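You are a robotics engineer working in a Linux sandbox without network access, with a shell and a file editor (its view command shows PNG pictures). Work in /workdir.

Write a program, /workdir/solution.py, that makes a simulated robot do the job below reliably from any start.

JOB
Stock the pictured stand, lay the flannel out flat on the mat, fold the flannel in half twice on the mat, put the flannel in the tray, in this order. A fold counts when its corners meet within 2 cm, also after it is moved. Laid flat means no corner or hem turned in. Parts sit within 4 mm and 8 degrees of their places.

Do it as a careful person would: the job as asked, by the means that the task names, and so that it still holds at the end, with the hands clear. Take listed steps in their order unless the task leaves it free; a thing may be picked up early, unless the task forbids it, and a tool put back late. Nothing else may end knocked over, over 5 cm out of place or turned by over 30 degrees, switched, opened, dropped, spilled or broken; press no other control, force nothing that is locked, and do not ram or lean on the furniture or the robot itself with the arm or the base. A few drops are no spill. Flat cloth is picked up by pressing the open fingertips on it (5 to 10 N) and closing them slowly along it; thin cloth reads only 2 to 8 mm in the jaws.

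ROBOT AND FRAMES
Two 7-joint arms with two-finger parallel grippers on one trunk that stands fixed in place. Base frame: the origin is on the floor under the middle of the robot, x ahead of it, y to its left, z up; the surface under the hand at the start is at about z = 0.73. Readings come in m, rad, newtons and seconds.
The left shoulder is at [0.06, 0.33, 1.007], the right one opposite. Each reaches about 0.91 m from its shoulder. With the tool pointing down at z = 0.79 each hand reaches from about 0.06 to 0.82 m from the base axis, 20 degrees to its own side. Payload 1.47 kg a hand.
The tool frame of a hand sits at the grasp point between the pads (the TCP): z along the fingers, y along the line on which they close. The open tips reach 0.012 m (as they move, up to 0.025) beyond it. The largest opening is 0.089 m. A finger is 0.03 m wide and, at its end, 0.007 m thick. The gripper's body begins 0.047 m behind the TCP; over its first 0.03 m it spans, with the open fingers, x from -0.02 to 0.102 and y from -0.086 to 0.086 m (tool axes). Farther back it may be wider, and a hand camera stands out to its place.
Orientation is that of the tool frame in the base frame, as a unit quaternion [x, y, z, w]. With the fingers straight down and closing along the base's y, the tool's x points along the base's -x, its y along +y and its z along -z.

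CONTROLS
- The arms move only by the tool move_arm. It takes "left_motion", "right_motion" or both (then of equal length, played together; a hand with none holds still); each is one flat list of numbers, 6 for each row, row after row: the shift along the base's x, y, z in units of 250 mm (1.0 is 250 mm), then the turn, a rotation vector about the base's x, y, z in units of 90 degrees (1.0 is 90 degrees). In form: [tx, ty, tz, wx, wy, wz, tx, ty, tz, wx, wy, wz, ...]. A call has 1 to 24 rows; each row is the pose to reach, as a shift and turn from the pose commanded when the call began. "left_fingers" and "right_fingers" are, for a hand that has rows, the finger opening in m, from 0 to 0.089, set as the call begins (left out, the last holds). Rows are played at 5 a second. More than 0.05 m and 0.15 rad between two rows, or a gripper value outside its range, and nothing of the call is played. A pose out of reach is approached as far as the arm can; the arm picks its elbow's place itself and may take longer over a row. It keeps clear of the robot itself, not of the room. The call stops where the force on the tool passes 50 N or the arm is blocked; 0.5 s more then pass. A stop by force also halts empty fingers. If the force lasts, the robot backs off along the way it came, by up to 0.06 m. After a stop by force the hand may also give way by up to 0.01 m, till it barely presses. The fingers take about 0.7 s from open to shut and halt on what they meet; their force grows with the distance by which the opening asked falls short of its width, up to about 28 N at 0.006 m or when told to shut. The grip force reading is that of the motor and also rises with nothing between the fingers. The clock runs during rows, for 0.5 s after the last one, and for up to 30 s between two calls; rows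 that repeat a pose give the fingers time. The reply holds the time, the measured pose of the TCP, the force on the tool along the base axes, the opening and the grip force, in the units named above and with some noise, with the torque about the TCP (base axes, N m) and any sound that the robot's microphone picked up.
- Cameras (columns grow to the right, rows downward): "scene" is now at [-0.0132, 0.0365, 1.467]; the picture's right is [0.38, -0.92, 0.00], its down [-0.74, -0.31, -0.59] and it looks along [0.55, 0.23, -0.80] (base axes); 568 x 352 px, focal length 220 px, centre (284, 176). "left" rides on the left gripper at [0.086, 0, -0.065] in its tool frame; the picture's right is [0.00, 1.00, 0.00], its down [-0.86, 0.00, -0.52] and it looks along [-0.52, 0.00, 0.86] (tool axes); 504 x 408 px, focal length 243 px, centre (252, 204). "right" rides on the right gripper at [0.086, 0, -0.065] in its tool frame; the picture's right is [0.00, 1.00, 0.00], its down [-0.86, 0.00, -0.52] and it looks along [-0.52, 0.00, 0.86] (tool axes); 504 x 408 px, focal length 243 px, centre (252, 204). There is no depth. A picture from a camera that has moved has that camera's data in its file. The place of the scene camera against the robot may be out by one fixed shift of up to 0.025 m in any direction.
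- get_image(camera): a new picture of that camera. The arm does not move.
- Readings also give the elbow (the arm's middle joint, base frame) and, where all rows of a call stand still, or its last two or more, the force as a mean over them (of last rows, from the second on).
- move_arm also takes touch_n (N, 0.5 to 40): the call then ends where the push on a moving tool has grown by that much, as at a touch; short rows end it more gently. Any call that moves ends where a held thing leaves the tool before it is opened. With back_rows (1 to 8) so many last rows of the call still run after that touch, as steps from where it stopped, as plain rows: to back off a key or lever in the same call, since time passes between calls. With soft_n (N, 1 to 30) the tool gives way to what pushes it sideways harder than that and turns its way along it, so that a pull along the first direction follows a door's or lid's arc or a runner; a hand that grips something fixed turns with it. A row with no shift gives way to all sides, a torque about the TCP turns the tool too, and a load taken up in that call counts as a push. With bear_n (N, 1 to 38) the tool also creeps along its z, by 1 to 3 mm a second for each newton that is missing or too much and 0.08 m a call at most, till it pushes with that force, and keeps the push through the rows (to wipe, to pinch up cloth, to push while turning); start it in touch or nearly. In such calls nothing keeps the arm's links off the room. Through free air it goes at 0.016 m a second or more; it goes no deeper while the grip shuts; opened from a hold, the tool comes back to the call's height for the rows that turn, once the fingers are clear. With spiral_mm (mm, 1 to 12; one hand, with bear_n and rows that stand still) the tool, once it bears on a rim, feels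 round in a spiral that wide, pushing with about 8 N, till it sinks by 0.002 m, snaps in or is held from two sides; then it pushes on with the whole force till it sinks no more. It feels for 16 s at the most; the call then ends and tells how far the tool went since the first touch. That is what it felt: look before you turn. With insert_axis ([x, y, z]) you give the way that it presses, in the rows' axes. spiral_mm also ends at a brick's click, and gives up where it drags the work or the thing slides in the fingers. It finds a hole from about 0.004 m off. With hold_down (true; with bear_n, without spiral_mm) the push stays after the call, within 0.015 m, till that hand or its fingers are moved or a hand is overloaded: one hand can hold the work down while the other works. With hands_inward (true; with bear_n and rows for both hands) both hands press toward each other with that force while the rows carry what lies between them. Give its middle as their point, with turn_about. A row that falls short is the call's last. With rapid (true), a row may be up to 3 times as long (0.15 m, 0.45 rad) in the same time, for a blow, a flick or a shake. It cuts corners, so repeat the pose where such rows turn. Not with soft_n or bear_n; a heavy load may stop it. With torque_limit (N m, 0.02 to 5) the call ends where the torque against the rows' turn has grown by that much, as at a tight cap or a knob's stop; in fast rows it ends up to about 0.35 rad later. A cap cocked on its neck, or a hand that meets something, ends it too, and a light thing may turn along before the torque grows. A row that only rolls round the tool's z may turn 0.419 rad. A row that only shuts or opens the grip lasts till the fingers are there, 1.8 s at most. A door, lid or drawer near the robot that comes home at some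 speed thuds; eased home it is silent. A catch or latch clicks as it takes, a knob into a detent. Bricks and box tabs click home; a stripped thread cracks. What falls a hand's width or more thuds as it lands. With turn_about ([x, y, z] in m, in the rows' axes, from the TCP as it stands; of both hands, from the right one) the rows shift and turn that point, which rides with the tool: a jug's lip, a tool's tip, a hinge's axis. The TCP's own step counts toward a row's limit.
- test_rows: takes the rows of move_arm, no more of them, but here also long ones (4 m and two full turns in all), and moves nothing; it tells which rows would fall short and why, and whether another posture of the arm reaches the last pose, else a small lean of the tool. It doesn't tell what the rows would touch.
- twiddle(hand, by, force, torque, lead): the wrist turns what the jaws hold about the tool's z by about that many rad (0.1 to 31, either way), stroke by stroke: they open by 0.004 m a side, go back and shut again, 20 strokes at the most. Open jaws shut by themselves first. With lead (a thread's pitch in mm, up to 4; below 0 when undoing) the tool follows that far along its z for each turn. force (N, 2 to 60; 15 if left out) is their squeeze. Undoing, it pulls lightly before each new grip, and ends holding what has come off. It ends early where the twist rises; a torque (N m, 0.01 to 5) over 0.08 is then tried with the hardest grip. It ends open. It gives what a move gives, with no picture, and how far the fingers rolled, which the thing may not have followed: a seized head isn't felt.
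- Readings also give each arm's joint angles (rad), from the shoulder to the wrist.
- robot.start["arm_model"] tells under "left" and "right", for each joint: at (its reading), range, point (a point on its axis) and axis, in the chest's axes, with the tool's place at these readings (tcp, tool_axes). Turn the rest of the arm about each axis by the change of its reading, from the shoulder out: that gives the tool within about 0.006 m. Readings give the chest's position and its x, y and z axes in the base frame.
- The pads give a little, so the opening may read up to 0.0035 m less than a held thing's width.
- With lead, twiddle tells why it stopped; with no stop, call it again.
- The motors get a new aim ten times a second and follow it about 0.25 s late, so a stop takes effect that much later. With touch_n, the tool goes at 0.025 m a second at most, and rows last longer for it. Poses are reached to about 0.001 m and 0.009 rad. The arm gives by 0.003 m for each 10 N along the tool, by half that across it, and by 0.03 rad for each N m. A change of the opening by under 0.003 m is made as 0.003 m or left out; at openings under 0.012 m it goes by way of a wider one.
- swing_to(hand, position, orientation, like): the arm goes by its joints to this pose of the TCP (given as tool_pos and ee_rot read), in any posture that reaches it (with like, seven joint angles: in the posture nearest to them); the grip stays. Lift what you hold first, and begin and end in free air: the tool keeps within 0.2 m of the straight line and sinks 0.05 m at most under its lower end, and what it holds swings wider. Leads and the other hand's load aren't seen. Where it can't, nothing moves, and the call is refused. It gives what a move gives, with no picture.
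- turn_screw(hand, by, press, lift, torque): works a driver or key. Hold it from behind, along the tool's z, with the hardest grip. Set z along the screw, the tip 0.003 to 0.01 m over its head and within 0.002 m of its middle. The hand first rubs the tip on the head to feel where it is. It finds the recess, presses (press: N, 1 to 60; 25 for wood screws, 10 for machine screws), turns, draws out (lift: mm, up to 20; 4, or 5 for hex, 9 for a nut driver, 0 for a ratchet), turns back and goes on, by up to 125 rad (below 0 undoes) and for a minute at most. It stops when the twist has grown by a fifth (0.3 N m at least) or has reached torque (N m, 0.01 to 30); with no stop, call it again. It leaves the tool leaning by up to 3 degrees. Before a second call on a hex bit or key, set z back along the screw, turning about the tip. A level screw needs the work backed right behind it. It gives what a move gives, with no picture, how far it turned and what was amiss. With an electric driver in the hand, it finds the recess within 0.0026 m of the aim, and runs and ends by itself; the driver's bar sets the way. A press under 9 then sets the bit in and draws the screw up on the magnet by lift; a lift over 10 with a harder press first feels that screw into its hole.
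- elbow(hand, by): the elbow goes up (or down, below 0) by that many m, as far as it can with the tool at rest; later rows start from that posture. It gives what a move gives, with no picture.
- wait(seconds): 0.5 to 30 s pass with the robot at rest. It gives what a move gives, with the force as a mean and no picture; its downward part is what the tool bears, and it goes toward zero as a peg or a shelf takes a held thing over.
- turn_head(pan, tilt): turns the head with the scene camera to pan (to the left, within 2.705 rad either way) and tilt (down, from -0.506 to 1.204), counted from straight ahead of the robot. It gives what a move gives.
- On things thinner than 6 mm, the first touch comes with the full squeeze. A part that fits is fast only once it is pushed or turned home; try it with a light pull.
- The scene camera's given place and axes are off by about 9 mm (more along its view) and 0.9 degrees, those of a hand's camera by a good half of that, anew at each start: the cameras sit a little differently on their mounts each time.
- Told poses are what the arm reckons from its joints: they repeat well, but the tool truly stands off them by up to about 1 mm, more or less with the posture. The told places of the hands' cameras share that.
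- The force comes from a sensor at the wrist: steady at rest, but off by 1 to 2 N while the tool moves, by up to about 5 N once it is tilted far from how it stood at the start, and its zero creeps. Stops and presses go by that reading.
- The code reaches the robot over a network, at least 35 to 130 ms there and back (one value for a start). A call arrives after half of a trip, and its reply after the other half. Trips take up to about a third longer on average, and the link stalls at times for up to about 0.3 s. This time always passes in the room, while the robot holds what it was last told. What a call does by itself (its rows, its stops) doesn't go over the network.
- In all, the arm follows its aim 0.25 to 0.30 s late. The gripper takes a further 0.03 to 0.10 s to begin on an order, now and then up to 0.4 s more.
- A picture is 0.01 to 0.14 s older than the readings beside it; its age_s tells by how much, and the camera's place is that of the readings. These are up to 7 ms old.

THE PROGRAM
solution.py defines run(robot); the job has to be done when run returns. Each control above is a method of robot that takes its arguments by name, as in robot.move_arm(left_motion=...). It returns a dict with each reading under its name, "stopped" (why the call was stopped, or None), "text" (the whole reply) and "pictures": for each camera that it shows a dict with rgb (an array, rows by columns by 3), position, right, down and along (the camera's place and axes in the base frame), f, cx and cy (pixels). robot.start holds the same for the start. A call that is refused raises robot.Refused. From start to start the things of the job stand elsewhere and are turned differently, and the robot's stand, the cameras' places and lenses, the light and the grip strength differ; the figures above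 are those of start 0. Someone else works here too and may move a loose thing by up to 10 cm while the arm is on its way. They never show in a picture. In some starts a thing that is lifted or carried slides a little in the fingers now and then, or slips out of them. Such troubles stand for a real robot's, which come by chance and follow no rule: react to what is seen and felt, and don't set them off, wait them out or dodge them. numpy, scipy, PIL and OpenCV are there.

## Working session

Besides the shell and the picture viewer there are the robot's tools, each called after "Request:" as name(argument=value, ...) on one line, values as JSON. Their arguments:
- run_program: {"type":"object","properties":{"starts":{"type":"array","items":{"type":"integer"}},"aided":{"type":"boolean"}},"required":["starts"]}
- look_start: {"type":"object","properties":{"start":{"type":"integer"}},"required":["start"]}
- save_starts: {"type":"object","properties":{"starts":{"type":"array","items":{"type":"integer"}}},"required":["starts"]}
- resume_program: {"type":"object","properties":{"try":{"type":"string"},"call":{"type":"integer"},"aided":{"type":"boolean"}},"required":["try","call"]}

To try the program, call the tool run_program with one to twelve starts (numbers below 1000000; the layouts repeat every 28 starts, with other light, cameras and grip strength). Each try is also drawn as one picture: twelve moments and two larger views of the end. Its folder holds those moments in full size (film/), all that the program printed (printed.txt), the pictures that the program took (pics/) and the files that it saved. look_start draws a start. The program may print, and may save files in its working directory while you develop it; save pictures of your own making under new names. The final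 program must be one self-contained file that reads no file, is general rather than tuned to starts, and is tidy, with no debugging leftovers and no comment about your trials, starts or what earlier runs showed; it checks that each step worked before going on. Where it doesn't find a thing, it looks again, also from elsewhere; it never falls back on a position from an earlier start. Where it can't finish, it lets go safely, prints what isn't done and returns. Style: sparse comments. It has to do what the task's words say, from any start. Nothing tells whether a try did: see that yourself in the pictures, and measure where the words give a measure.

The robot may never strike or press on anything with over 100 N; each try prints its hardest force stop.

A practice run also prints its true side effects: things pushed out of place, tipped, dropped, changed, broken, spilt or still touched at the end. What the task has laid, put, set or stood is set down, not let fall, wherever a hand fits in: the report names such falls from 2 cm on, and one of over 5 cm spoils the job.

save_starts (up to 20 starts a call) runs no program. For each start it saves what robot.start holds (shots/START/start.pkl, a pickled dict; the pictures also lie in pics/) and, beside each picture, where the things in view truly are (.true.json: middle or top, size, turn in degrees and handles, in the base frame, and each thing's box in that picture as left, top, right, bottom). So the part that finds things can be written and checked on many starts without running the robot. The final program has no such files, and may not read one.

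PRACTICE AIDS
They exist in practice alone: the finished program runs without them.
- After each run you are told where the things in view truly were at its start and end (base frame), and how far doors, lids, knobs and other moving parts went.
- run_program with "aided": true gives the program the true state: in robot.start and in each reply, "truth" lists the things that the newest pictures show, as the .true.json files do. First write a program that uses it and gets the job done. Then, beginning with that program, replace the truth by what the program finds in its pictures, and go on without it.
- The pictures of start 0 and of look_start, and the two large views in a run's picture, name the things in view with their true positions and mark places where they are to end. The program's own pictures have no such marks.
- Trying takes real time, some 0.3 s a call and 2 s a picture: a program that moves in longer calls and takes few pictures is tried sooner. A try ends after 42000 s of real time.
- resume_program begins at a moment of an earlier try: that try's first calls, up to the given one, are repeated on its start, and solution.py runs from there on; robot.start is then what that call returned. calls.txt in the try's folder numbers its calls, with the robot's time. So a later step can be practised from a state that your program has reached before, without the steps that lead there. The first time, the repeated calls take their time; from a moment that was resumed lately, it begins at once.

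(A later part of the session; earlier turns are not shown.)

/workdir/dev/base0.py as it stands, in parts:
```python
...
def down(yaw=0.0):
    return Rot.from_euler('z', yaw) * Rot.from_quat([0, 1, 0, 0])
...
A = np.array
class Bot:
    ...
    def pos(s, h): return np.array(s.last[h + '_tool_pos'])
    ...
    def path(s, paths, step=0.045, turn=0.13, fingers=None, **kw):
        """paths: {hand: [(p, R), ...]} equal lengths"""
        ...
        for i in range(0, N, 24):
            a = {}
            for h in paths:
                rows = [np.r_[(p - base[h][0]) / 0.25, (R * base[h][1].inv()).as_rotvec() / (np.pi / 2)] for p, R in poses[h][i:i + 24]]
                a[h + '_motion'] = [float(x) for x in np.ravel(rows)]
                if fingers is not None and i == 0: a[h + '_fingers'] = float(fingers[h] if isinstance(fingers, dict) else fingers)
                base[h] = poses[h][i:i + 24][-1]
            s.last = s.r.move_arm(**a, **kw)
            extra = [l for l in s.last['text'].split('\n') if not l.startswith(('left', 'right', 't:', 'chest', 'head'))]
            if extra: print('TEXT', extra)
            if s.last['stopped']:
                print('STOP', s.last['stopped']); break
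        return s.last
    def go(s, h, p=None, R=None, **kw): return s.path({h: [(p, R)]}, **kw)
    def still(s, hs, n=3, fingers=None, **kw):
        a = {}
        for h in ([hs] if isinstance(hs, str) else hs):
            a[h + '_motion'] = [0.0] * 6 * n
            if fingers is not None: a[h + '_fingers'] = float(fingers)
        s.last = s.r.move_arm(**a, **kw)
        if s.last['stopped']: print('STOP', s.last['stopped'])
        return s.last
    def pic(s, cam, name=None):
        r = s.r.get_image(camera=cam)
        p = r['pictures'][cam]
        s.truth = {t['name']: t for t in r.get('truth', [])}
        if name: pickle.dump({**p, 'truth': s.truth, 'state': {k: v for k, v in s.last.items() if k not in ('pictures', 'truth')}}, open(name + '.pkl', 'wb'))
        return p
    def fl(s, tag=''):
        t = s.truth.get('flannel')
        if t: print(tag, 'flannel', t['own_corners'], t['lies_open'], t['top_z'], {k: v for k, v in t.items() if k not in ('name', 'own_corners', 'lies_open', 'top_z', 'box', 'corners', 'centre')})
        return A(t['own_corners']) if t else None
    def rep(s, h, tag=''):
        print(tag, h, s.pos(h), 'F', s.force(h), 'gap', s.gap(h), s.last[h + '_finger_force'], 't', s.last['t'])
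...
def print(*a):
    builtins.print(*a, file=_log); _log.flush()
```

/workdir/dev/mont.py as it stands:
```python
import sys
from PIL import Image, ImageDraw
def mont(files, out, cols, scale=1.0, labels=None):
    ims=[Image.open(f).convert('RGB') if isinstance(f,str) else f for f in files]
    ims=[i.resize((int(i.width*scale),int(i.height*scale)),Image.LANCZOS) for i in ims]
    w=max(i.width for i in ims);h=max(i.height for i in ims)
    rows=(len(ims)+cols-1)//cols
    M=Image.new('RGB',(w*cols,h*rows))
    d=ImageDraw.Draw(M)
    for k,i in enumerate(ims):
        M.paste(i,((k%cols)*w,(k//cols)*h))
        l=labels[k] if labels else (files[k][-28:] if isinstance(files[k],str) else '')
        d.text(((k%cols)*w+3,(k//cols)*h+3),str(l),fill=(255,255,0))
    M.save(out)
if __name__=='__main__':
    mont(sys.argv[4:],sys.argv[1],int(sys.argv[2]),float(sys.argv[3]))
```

```bash
cd /workdir; ls runs; python3 dev/mont.py view/a.png 4 0.9 $(for s in 2 30 86; do ls runs/006_start$s/pics/*.png | tail -n 8 | sed -n '1p;3p;5p;8p'; done); cat runs/006_start2/log.txt | cut -c1-200; cat runs/006_start2/calls.txt | tr '\n' ';'
```

```text
003_start3
004_start3
005_start17
005_start2
005_start20
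005_start3
006_start114
006_start142
006_start2
006_start30
006_start58
006_start86
variant 1
 flannel [[0.32, 0.219, 0.733], [0.379, 0.179, 0.731], [0.519, 0.161, 0.731], [0.471, 0.356, 0.731]] 0.28 0.804 {}
shut right [0.3395 0.2199 0.7549] F [-0.1 -2.   5.8] gap 0.002 8.2 t 13.8
 flannel [[0.311, 0.106, 0.78], [0.374, 0.177, 0.731], [0.522, 0.158, 0.731], [0.428, 0.364, 0.732]] 0.34 0.82 {}
shut left [0.4282 0.3464 0.7564] F [ 1.5 -0.8  4.4] gap 0.002 21.5 t 22.1
 left [0.4696 0.3541 1.0906] F [ 0.5  0.6 -0.7] gap 0.002 21.7 t 26.8
 right [0.4688 0.0853 1.0915] F [ 0.5 -0.5  1.4] gap 0.002 6.9 t 26.8
 flannel [[0.469, 0.068, 1.074], [0.473, 0.068, 0.823], [0.508, 0.359, 0.768], [0.495, 0.33, 1.05]] 0.15 1.112 {}
 left [0.2639 0.3551 0.7637] F [ 0.3 -0.1 -0.1] gap 0.002 21.6 t 33.9
 right [0.2651 0.0845 0.7631] F [-0.1  0.8  0.1] gap 0.002 7.2 t 33.9
 flannel [[0.251, 0.071, 0.748], [0.475, 0.089, 0.731], [0.568, 0.378, 0.731], [0.269, 0.343, 0.731]] 0.74 0.785 {}
laid flannel [[0.254, 0.061, 0.731], [0.475, 0.089, 0.731], [0.565, 0.377, 0.731], [0.257, 0.35, 0.731]] 0.82 0.767 {}
shut left [0.2661 0.3343 0.7561] F [0.4 0.4 5.5] gap 0.0031 21.8 t 51.3
shut right [0.2615 0.0771 0.7549] F [-1.  -0.2  7. ] gap 0.0028 5.4 t 51.3
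 left [0.4825 0.3552 0.8464] F [ 0.4 -0.2 -0.6] gap 0.0031 22.1 t 55.1
 right [0.4071 0.0941 0.8487] F [ 0.2  0.3 -0.1] gap 0.0028 5.0 t 55.1
 flannel [[0.406, 0.077, 0.829], [0.481, 0.099, 0.731], [0.538, 0.404, 0.731], [0.482, 0.358, 0.821]] 0.4 0.861 {}
fold1 flannel [[0.367, 0.105, 0.761], [0.481, 0.099, 0.731], [0.538, 0.404, 0.731], [0.489, 0.374, 0.734]] 0.42 0.775 {}
shut left [0.445  0.3809 0.7571] F [ 1.6 -0.3  6.8] gap 0.0064 14.7 t 70.4
 flannel [[0.37, 0.108, 0.752], [0.487, 0.124, 0.731], [0.433, 0.295, 0.818], [0.443, 0.246, 0.859]] 0.24 0.873 {}
fold2 flannel [[0.371, 0.083, 0.731], [0.489, 0.134, 0.731], [0.434, 0.052, 0.753], [0.398, 0.089, 0.741]] 0.26 0.764 {}
real 551.6482949256897
1 0.1 s get_image;2 3.0 s move_arm;3 6.2 s move_arm;4 7.5 s move_arm;5 13.8 s move_arm;6 16.6 s move_arm;7 16.8 s get_image;8 18.3 s move_arm;9 19.6 s move_arm;10 22.1 s move_arm;11 23.1 s move_arm;12 26.8 s move_arm;13 26.9 s get_image;14 28.6 s move_arm;15 33.9 s move_arm;16 34.1 s get_image;17 35.5 s move_arm;18 36.8 s move_arm;19 38.9 s move_arm;20 39.1 s get_image;21 43.8 s move_arm;22 45.0 s move_arm;23 51.3 s move_arm;24 55.1 s move_arm;25 55.2 s get_image;26 56.8 s move_arm;27 58.7 s move_arm;28 62.6 s move_arm;29 62.7 s get_image;30 64.8 s move_arm;31 66.9 s move_arm;32 68.2 s move_arm;33 70.4 s move_arm;34 73.5 s move_arm;35 73.6 s get_image;36 76.5 s move_arm;37 78.0 s move_arm;38 79.1 s move_arm;39 81.3 s move_arm;40 83.4 s move_arm;41 83.6 s get_image;
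```

View /workdir/view/a.png

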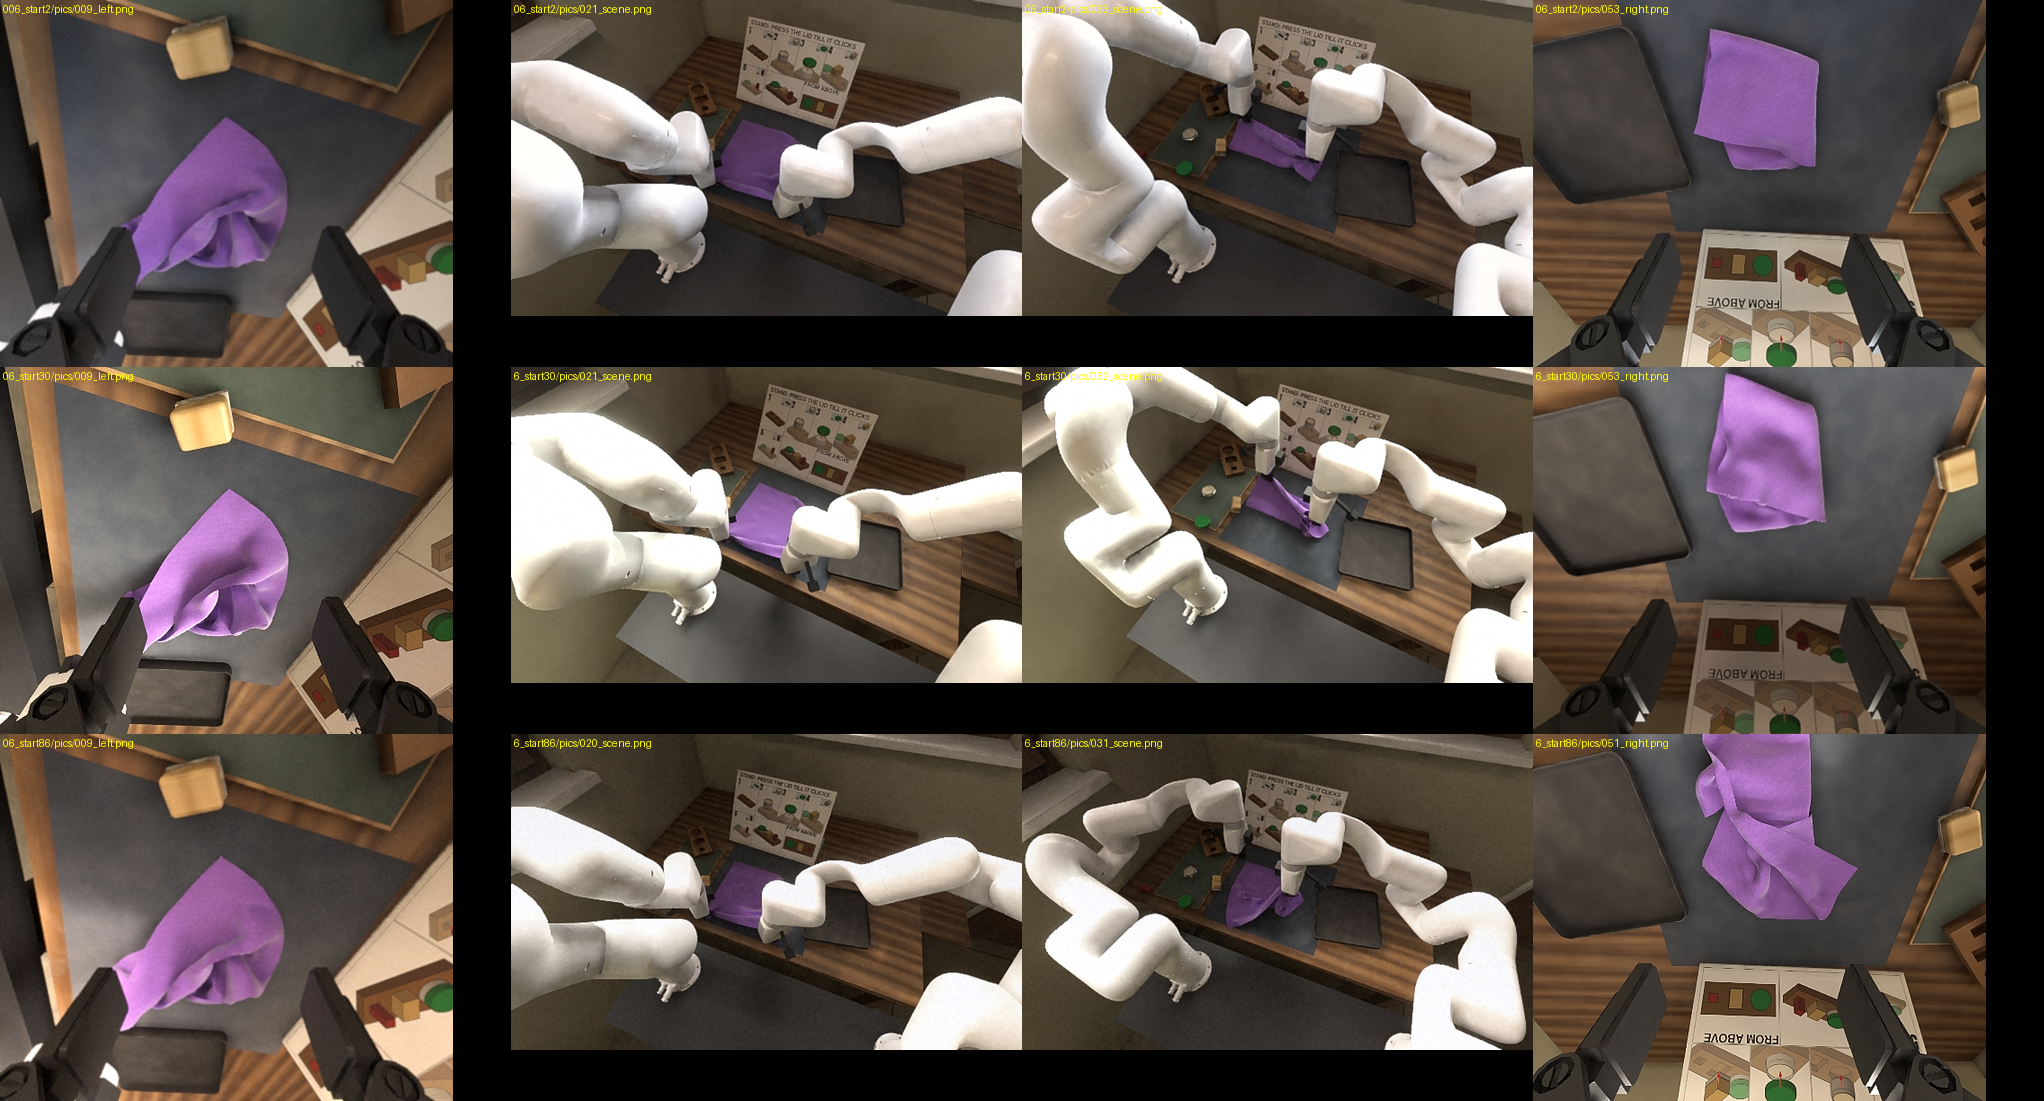

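```bash
cd /workdir; python3 - <<'E'
s=open('/workdir/dev/base0.py').read()
s=s.replace("""            extra = [l for l in s.last['text'].split('\\n') if not l.startswith(('left', 'right', 't:', 'chest', 'head'))]
            if extra: print('TEXT', extra)
""","""            s.note()
            if max(np.linalg.norm(s.pos(h) - base[h][0]) for h in paths) > 0.01 and not kw: print('SHORT', [(h, s.pos(h), base[h][0]) for h in paths], len(rows))
""")
s=s.replace("""    def go(s, h""","""    def note(s):
        std = ('tool_pos', 'ee_rot', 'wrist_force', 'moment', 'finger_gap', 'finger_force', 'joint angles', 'elbow:', 'mean force', 'joints allow', 'chest', 'head pan')
        extra = [l for l in s.last['text'].split('\\n') if not l.startswith('t:') and not any(k in l[:30] for k in std)]
        if extra: print('TEXT', extra)
    def go(s, h""")
s=s.replace("""        if s.last['stopped']: print('STOP', s.last['stopped'])
        return s.last""","""        s.note()
        return s.last""")
s+="""
START = int(os.getcwd().split('start')[-1].split('_')[0])
def yaw_out(d): return np.arctan2(-d[1], -d[0])
def unit(v): return v / np.linalg.norm(v)
def tip(p, R): return (A(p) - R.apply([0, 0, 0.024]), R)
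def wrap(a, c=0, per=2*np.pi): return (a - c + per / 2) % per - per / 2 + c
"""
open('/workdir/dev/base0.py','w').write(s)
E
cat > dev/exp_cloth.py <<'E'

def pinch(b, hs, pts, yaws, op=0.04, n=6):
    b.path({h: [([p[0], p[1], 0.81], down(y)), ([p[0], p[1], 0.756], down(y))] for h, p, y in zip(hs, pts, yaws)}, fingers=op)
    b.still(hs, 2, bear_n=n)
    for h in hs: b.rep(h, 'press')
    b.still(hs, 3, fingers=0.0, bear_n=n)
    for h in hs: b.rep(h, 'shut')
def look(b, tag):
    b.path({'left': [([0.42, 0.36, 1.02], down(-1.57))], 'right': [([0.42, 0.04, 1.02], down(1.57))]}, fingers=0.089)
    b.pic('left', tag + '_l'); b.pic('right', tag + '_r'); return b.fl(tag)

def kite(b, yaw, shake, tag):
    p = b.pos('left')
    b.path({'left': [(p + [0, 0, 0.05], None), ([0.42, 0.12, 1.19], down(yaw))]})
    b.rep('left')
    if shake:
        rows = [[0, 0, -0.4, 0, 0, 0], [0, 0, 0, 0, 0, 0]] * 3 + [[0] * 6]
        b.last = b.r.move_arm(left_motion=[float(x) for x in np.ravel(rows)], rapid=True)
    b.pic('scene'); b.fl('hang')
    b.path({'left': [([0.42, 0.06, 1.17], None), ([0.42, 0.12, 1.10], None), ([0.42, 0.43, 0.78], None), ([0.42, 0.445, 0.765], None)]}, step=0.03)
    b.rep('left')
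    b.still('left', 2, fingers=0.04)
    b.go('left', b.pos('left') + [0, 0, 0.08])
    return look(b, tag)

def run(robot):
    b = Bot(robot)
    t0 = time.time()
    var = START // 28
    print('variant', var)
    b.pic('right'); C = b.fl(); cen = A(b.truth['flannel']['centre'])
    b.path({'left': [([0.33, 0.45, 0.95], down(-0.3))], 'right': [([0.35, -0.2, 1.0], down(1.0))]})
    d = unit((C[0] - cen)[:2])
    if var % 3 < 2:
        pinch(b, ['left'], [C[0][:2] - 0.018 * d], [yaw_out(d)], 0.05)
    else:
        pinch(b, ['left'], [C[0][:2] - 0.018 * d], [yaw_out(d) - 1.57], 0.055)
    b.pic('left')
    C = kite(b, [-1.57, 1.57, 0][var % 3], var % 2, 'kite1')
    cen = A(b.truth['flannel']['centre'])
    d = unit((C[2] - cen)[:2])
    b.go('right', [0.35, -0.28, 1.0])
    off = [0.015, 0.03][var // 2 % 2]
    y = wrap(yaw_out(d) + 1.57, 0, np.pi)
    pinch(b, ['left'], [C[2][:2] - off * d], [y], 0.045)
    b.pic('left')
    C = kite(b, 0, var % 2, 'kite2')
    print('real', time.time() - t0)
E
cat dev/base0.py dev/exp_cloth.py > solution.py
```

```text
(no output)
```

Request:
run_program(starts=[3,31,59,104,132,160,17,45,73], aided=true)

```text
start 3: the program ran to its end; ended at 51 s after 27 calls; force stops 0; side effects: none; picture: runs/007_start3/film.png
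truly, at the start (base frame, m): polishing stand middle [0.586, 0.549, 0.751], turned 43.0 degrees; wax tin middle [0.429, 0.472, 0.756], turned -113.0 degrees; buffing block middle [0.282, 0.49, 0.759], turned 106.0 degrees; rouge bar middle [0.247, 0.432, 0.757], turned 57.0 degrees; wax tin lid middle [0.31, 0.637, 0.745], turned 153.0 degrees; flannel middle [0.465, 0.219, 0.754], its own corners [[0.339, 0.211, 0.735], [0.4, 0.179, 0.731], [0.556, 0.175, 0.731], [0.456, 0.347, 0.731]], 21% lying open; mat top [0.45, 0.195, 0.73], turned -90.0 degrees; cloth tray top [0.372, -0.139, 0.734], turned -96.0 degrees; leaflet middle [0.692, 0.118, 0.863], turned -97.0 degrees; tray middle [0.372, -0.139, 0.741], turned -96.0 degrees
truly, at the end (base frame, m): polishing stand middle [0.587, 0.55, 0.751], turned 43.0 degrees; wax tin middle [0.433, 0.502, 0.756], turned -112.0 degrees; buffing block middle [0.282, 0.494, 0.759], turned 105.0 degrees; rouge bar middle [0.247, 0.432, 0.757], turned 57.0 degrees; wax tin lid middle [0.312, 0.641, 0.745], turned 152.0 degrees; flannel middle [0.38, 0.232, 0.737], its own corners [[0.362, 0.181, 0.731], [0.478, 0.156, 0.739], [0.424, 0.453, 0.758], [0.481, 0.21, 0.732]], 46% lying open; mat top [0.45, 0.195, 0.73], turned -90.0 degrees; cloth tray top [0.372, -0.139, 0.734], turned -96.0 degrees; tray middle [0.372, -0.139, 0.741], turned -96.0 degrees; polishing board middle [0.443, 0.549, 0.735], turned -88.0 degrees; leaflet middle [0.692, 0.118, 0.863], turned -97.0 degrees

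start 31: the program ran to its end; ended at 48 s after 31 calls; force stops 1, the hardest at 114 N; side effects: none; picture: runs/007_start31/film.png
truly, at the start (base frame, m): polishing stand middle [0.586, 0.549, 0.751], turned 43.0 degrees; wax tin middle [0.429, 0.472, 0.756], turned -113.0 degrees; buffing block middle [0.282, 0.49, 0.759], turned 106.0 degrees; rouge bar middle [0.247, 0.432, 0.757], turned 57.0 degrees; wax tin lid middle [0.31, 0.637, 0.745], turned 153.0 degrees; flannel middle [0.465, 0.219, 0.754], its own corners [[0.339, 0.211, 0.735], [0.4, 0.179, 0.731], [0.556, 0.175, 0.731], [0.456, 0.347, 0.731]], 21% lying open; mat top [0.45, 0.195, 0.73], turned -90.0 degrees; cloth tray top [0.372, -0.139, 0.734], turned -96.0 degrees; leaflet middle [0.692, 0.118, 0.863], turned -97.0 degrees; polishing board middle [0.442, 0.546, 0.735], turned -87.0 degrees; tray middle [0.372, -0.139, 0.741], turned -96.0 degrees
truly, at the end (base frame, m): polishing stand middle [0.586, 0.549, 0.751], turned 43.0 degrees; wax tin middle [0.433, 0.504, 0.756], turned -114.0 degrees; buffing block middle [0.282, 0.49, 0.759], turned 106.0 degrees; rouge bar middle [0.247, 0.432, 0.757], turned 57.0 degrees; wax tin lid middle [0.31, 0.637, 0.745], turned 153.0 degrees; flannel middle [0.434, 0.214, 0.744], its own corners [[0.421, 0.398, 0.745], [0.332, 0.209, 0.731], [0.576, 0.199, 0.731], [0.343, 0.237, 0.733]], 31% lying open; mat top [0.45, 0.195, 0.73], turned -90.0 degrees; cloth tray top [0.372, -0.139, 0.734], turned -96.0 degrees; tray middle [0.372, -0.139, 0.741], turned -96.0 degrees; polishing board middle [0.442, 0.546, 0.735], turned -87.0 degrees; leaflet middle [0.692, 0.118, 0.863], turned -97.0 degrees

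start 59: the program ran to its end; ended at 46 s after 27 calls; force stops 0; side effects: none; picture: runs/007_start59/film.png
truly, at the start (base frame, m): polishing stand middle [0.586, 0.549, 0.751], turned 43.0 degrees; wax tin middle [0.429, 0.472, 0.756], turned -113.0 degrees; buffing block middle [0.282, 0.49, 0.759], turned 106.0 degrees; wax tin lid middle [0.31, 0.637, 0.745], turned 153.0 degrees; flannel middle [0.465, 0.219, 0.754], its own corners [[0.339, 0.211, 0.735], [0.4, 0.179, 0.731], [0.556, 0.175, 0.731], [0.456, 0.347, 0.731]], 21% lying open; mat top [0.45, 0.195, 0.73], turned -90.0 degrees; cloth tray top [0.372, -0.139, 0.734], turned -96.0 degrees; polishing board middle [0.442, 0.546, 0.735], turned -87.0 degrees; tray middle [0.372, -0.139, 0.741], turned -96.0 degrees; leaflet middle [0.692, 0.118, 0.863], turned -97.0 degrees
truly, at the end (base frame, m): polishing stand middle [0.586, 0.549, 0.751], turned 43.0 degrees; wax tin middle [0.435, 0.505, 0.756], turned -118.0 degrees; buffing block middle [0.282, 0.49, 0.759], turned 106.0 degrees; rouge bar middle [0.247, 0.432, 0.757], turned 57.0 degrees; wax tin lid middle [0.31, 0.637, 0.745], turned 153.0 degrees; flannel middle [0.444, 0.218, 0.75], its own corners [[0.307, 0.202, 0.731], [0.375, 0.18, 0.731], [0.534, 0.172, 0.731], [0.462, 0.35, 0.731]], 23% lying open; mat top [0.45, 0.195, 0.73], turned -90.0 degrees; cloth tray top [0.372, -0.139, 0.734], turned -96.0 degrees; tray middle [0.372, -0.139, 0.741], turned -96.0 degrees; polishing board middle [0.442, 0.546, 0.735], turned -87.0 degrees; leaflet middle [0.692, 0.118, 0.863], turned -97.0 degrees

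start 104: the program ran to its end; ended at 55 s after 29 calls; force stops 0; side effects: none; picture: runs/007_start104/film.png
truly, at the start (base frame, m): polishing stand middle [0.584, 0.56, 0.751], turned -155.0 degrees; wax tin middle [0.371, 0.534, 0.756], turned -71.0 degrees; rouge bar middle [0.439, 0.495, 0.767], turned -153.0 degrees; wax tin lid middle [0.321, 0.637, 0.745], turned -55.0 degrees; flannel middle [0.498, 0.24, 0.753], its own corners [[0.38, 0.257, 0.75], [0.433, 0.208, 0.731], [0.575, 0.162, 0.731], [0.505, 0.355, 0.733]], 19% lying open; mat top [0.45, 0.195, 0.73], turned -90.0 degrees; cloth tray top [0.433, -0.137, 0.734], turned -88.0 degrees; polishing board middle [0.426, 0.554, 0.735], turned -92.0 degrees; tray middle [0.433, -0.137, 0.741], turned -88.0 degrees
truly, at the end (base frame, m): polishing stand middle [0.584, 0.56, 0.751], turned -155.0 degrees; wax tin middle [0.371, 0.534, 0.756], turned -71.0 degrees; buffing block middle [0.244, 0.544, 0.755], turned -102.0 degrees; rouge bar middle [0.439, 0.495, 0.767], turned -153.0 degrees; wax tin lid middle [0.321, 0.637, 0.745], turned -55.0 degrees; flannel middle [0.414, 0.247, 0.742], its own corners [[0.444, 0.127, 0.731], [0.392, 0.18, 0.784], [0.452, 0.444, 0.744], [0.397, 0.156, 0.749]], 34% lying open; mat top [0.45, 0.195, 0.73], turned -90.0 degrees; cloth tray top [0.433, -0.137, 0.734], turned -88.0 degrees; tray middle [0.433, -0.137, 0.741], turned -88.0 degrees; polishing board middle [0.426, 0.554, 0.735], turned -92.0 degrees; leaflet middle [0.8, 0.307, 0.863], turned -90.0 degrees

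start 132: the program ran to its end; ended at 43 s after 29 calls; force stops 1, the hardest at 78 N; side effects: none; picture: runs/007_start132/film.png
truly, at the start (base frame, m): polishing stand middle [0.584, 0.56, 0.751], turned -155.0 degrees; wax tin middle [0.371, 0.535, 0.756], turned -71.0 degrees; buffing block middle [0.244, 0.544, 0.755], turned -102.0 degrees; rouge bar middle [0.439, 0.496, 0.767], turned -153.0 degrees; wax tin lid middle [0.321, 0.637, 0.745], turned -55.0 degrees; flannel middle [0.498, 0.24, 0.753], its own corners [[0.38, 0.257, 0.75], [0.433, 0.208, 0.731], [0.575, 0.163, 0.731], [0.505, 0.356, 0.733]], 19% lying open; mat top [0.45, 0.195, 0.73], turned -90.0 degrees; cloth tray top [0.433, -0.137, 0.734], turned -88.0 degrees; tray middle [0.433, -0.137, 0.741], turned -88.0 degrees; polishing board middle [0.426, 0.554, 0.735], turned -92.0 degrees
truly, at the end (base frame, m): polishing stand middle [0.584, 0.56, 0.751], turned -155.0 degrees; wax tin middle [0.371, 0.535, 0.756], turned -71.0 degrees; buffing block middle [0.244, 0.544, 0.755], turned -101.0 degrees; rouge bar middle [0.439, 0.496, 0.767], turned -153.0 degrees; wax tin lid middle [0.321, 0.637, 0.745], turned -55.0 degrees; flannel middle [0.448, 0.238, 0.745], its own corners [[0.407, 0.262, 0.755], [0.347, 0.209, 0.731], [0.588, 0.208, 0.731], [0.345, 0.201, 0.737]], 28% lying open; mat top [0.45, 0.195, 0.73], turned -90.0 degrees; cloth tray top [0.433, -0.137, 0.734], turned -88.0 degrees; tray middle [0.433, -0.137, 0.741], turned -88.0 degrees; polishing board middle [0.426, 0.554, 0.735], turned -92.0 degrees; leaflet middle [0.8, 0.308, 0.863], turned -90.0 degrees

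start 160: the program ran to its end; ended at 57 s after 29 calls; force stops 0; side effects: none; picture: runs/007_start160/film.png
truly, at the start (base frame, m): polishing stand middle [0.584, 0.56, 0.751], turned -155.0 degrees; wax tin middle [0.371, 0.534, 0.756], turned -71.0 degrees; buffing block middle [0.244, 0.544, 0.755], turned -102.0 degrees; rouge bar middle [0.439, 0.495, 0.767], turned -153.0 degrees; wax tin lid middle [0.321, 0.637, 0.745], turned -55.0 degrees; flannel middle [0.498, 0.24, 0.753], its own corners [[0.38, 0.257, 0.75], [0.433, 0.208, 0.731], [0.575, 0.162, 0.731], [0.505, 0.355, 0.733]], 19% lying open; mat top [0.45, 0.195, 0.73], turned -90.0 degrees; cloth tray top [0.433, -0.137, 0.734], turned -88.0 degrees; polishing board middle [0.426, 0.554, 0.735], turned -92.0 degrees; tray middle [0.433, -0.137, 0.741], turned -88.0 degrees
truly, at the end (base frame, m): polishing stand middle [0.584, 0.56, 0.751], turned -155.0 degrees; wax tin middle [0.371, 0.534, 0.756], turned -71.0 degrees; buffing block middle [0.244, 0.544, 0.755], turned -101.0 degrees; rouge bar middle [0.439, 0.495, 0.767], turned -153.0 degrees; wax tin lid middle [0.321, 0.637, 0.745], turned -55.0 degrees; flannel middle [0.406, 0.376, 0.744], its own corners [[0.374, 0.229, 0.733], [0.276, 0.39, 0.731], [0.489, 0.359, 0.731], [0.327, 0.423, 0.757]], 30% lying open; mat top [0.45, 0.195, 0.73], turned -90.0 degrees; cloth tray top [0.433, -0.137, 0.734], turned -88.0 degrees; tray middle [0.433, -0.137, 0.741], turned -88.0 degrees; polishing board middle [0.426, 0.554, 0.735], turned -92.0 degrees; leaflet middle [0.8, 0.307, 0.863], turned -90.0 degrees

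start 17: the program ran to its end; ended at 49 s after 27 calls; force stops 0; side effects: none; picture: runs/007_start17/film.png
truly, at the start (base frame, m): polishing stand middle [0.578, 0.48, 0.751], turned 118.0 degrees; wax tin middle [0.455, 0.588, 0.756], turned -112.0 degrees; buffing block middle [0.334, 0.428, 0.759], turned -85.0 degrees; rouge bar middle [0.355, 0.522, 0.767], turned -83.0 degrees; wax tin lid middle [0.419, 0.426, 0.745], turned 175.0 degrees; flannel middle [0.489, 0.2, 0.75], its own corners [[0.367, 0.249, 0.736], [0.402, 0.192, 0.731], [0.538, 0.102, 0.731], [0.577, 0.315, 0.731]], 30% lying open; mat top [0.45, 0.195, 0.73], turned -90.0 degrees; cloth tray top [0.413, -0.128, 0.734], turned -98.0 degrees; polishing board middle [0.432, 0.526, 0.735], turned -94.0 degrees; tray middle [0.413, -0.128, 0.741], turned -98.0 degrees; leaflet middle [0.76, 0.108, 0.863], turned -81.0 degrees
truly, at the end (base frame, m): polishing stand middle [0.578, 0.48, 0.751], turned 118.0 degrees; wax tin middle [0.455, 0.588, 0.756], turned -112.0 degrees; buffing block middle [0.334, 0.428, 0.759], turned -85.0 degrees; rouge bar middle [0.355, 0.522, 0.767], turned -83.0 degrees; wax tin lid middle [0.421, 0.436, 0.745], turned 175.0 degrees; flannel middle [0.397, 0.23, 0.742], its own corners [[0.373, 0.067, 0.731], [0.487, 0.16, 0.732], [0.439, 0.443, 0.777], [0.434, 0.177, 0.731]], 36% lying open; mat top [0.45, 0.195, 0.73], turned -90.0 degrees; cloth tray top [0.413, -0.128, 0.734], turned -98.0 degrees; tray middle [0.413, -0.128, 0.741], turned -98.0 degrees; polishing board middle [0.432, 0.526, 0.735], turned -94.0 degrees; leaflet middle [0.76, 0.108, 0.863], turned -81.0 degrees

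start 45: the program ran to its end; ended at 48 s after 30 calls; force stops 1, the hardest at 50 N; side effects: none; picture: runs/007_start45/film.png
truly, at the start (base frame, m): polishing stand middle [0.578, 0.48, 0.751], turned 118.0 degrees; wax tin middle [0.455, 0.588, 0.756], turned -112.0 degrees; buffing block middle [0.334, 0.428, 0.759], turned -85.0 degrees; rouge bar middle [0.355, 0.522, 0.767], turned -83.0 degrees; wax tin lid middle [0.419, 0.426, 0.745], turned 175.0 degrees; flannel middle [0.489, 0.2, 0.75], its own corners [[0.367, 0.249, 0.736], [0.402, 0.192, 0.731], [0.538, 0.102, 0.731], [0.577, 0.315, 0.731]], 30% lying open; mat top [0.45, 0.195, 0.73], turned -90.0 degrees; cloth tray top [0.413, -0.128, 0.734], turned -98.0 degrees; tray middle [0.413, -0.128, 0.741], turned -98.0 degrees; polishing board middle [0.432, 0.526, 0.735], turned -94.0 degrees; leaflet middle [0.76, 0.108, 0.863], turned -81.0 degrees
truly, at the end (base frame, m): polishing stand middle [0.578, 0.48, 0.751], turned 118.0 degrees; wax tin middle [0.455, 0.588, 0.756], turned -112.0 degrees; buffing block middle [0.334, 0.428, 0.759], turned -85.0 degrees; rouge bar middle [0.355, 0.522, 0.767], turned -83.0 degrees; wax tin lid middle [0.421, 0.433, 0.745], turned 175.0 degrees; flannel middle [0.44, 0.228, 0.748], its own corners [[0.422, 0.256, 0.763], [0.379, 0.22, 0.731], [0.555, 0.118, 0.731], [0.381, 0.287, 0.732]], 25% lying open; mat top [0.45, 0.195, 0.73], turned -90.0 degrees; cloth tray top [0.413, -0.128, 0.734], turned -98.0 degrees; tray middle [0.413, -0.128, 0.741], turned -98.0 degrees; polishing board middle [0.432, 0.526, 0.735], turned -94.0 degrees; leaflet middle [0.76, 0.108, 0.863], turned -81.0 degrees

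start 73: the program ran to its end; ended at 50 s after 27 calls; force stops 0; side effects: none; picture: runs/007_start73/film.png
truly, at the start (base frame, m): polishing stand middle [0.578, 0.48, 0.751], turned 118.0 degrees; wax tin middle [0.455, 0.588, 0.756], turned -112.0 degrees; buffing block middle [0.334, 0.428, 0.759], turned -85.0 degrees; rouge bar middle [0.355, 0.522, 0.767], turned -83.0 degrees; wax tin lid middle [0.419, 0.426, 0.745], turned 175.0 degrees; flannel middle [0.489, 0.2, 0.75], its own corners [[0.367, 0.249, 0.736], [0.402, 0.192, 0.731], [0.538, 0.102, 0.731], [0.577, 0.315, 0.731]], 30% lying open; mat top [0.45, 0.195, 0.73], turned -90.0 degrees; cloth tray top [0.413, -0.128, 0.734], turned -98.0 degrees; tray middle [0.413, -0.128, 0.741], turned -98.0 degrees; polishing board middle [0.432, 0.526, 0.735], turned -94.0 degrees; leaflet middle [0.76, 0.108, 0.863], turned -81.0 degrees
truly, at the end (base frame, m): polishing stand middle [0.578, 0.48, 0.751], turned 118.0 degrees; wax tin middle [0.455, 0.588, 0.756], turned -112.0 degrees; buffing block middle [0.334, 0.428, 0.759], turned -85.0 degrees; rouge bar middle [0.355, 0.522, 0.767], turned -83.0 degrees; wax tin lid middle [0.422, 0.444, 0.745], turned 175.0 degrees; flannel middle [0.476, 0.203, 0.745], its own corners [[0.345, 0.259, 0.731], [0.38, 0.202, 0.731], [0.535, 0.095, 0.731], [0.58, 0.316, 0.731]], 35% lying open; mat top [0.45, 0.195, 0.73], turned -90.0 degrees; cloth tray top [0.413, -0.128, 0.734], turned -98.0 degrees; tray middle [0.413, -0.128, 0.741], turned -98.0 degrees; polishing board middle [0.432, 0.526, 0.735], turned -94.0 degrees; leaflet middle [0.76, 0.108, 0.863], turned -81.0 degrees
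```

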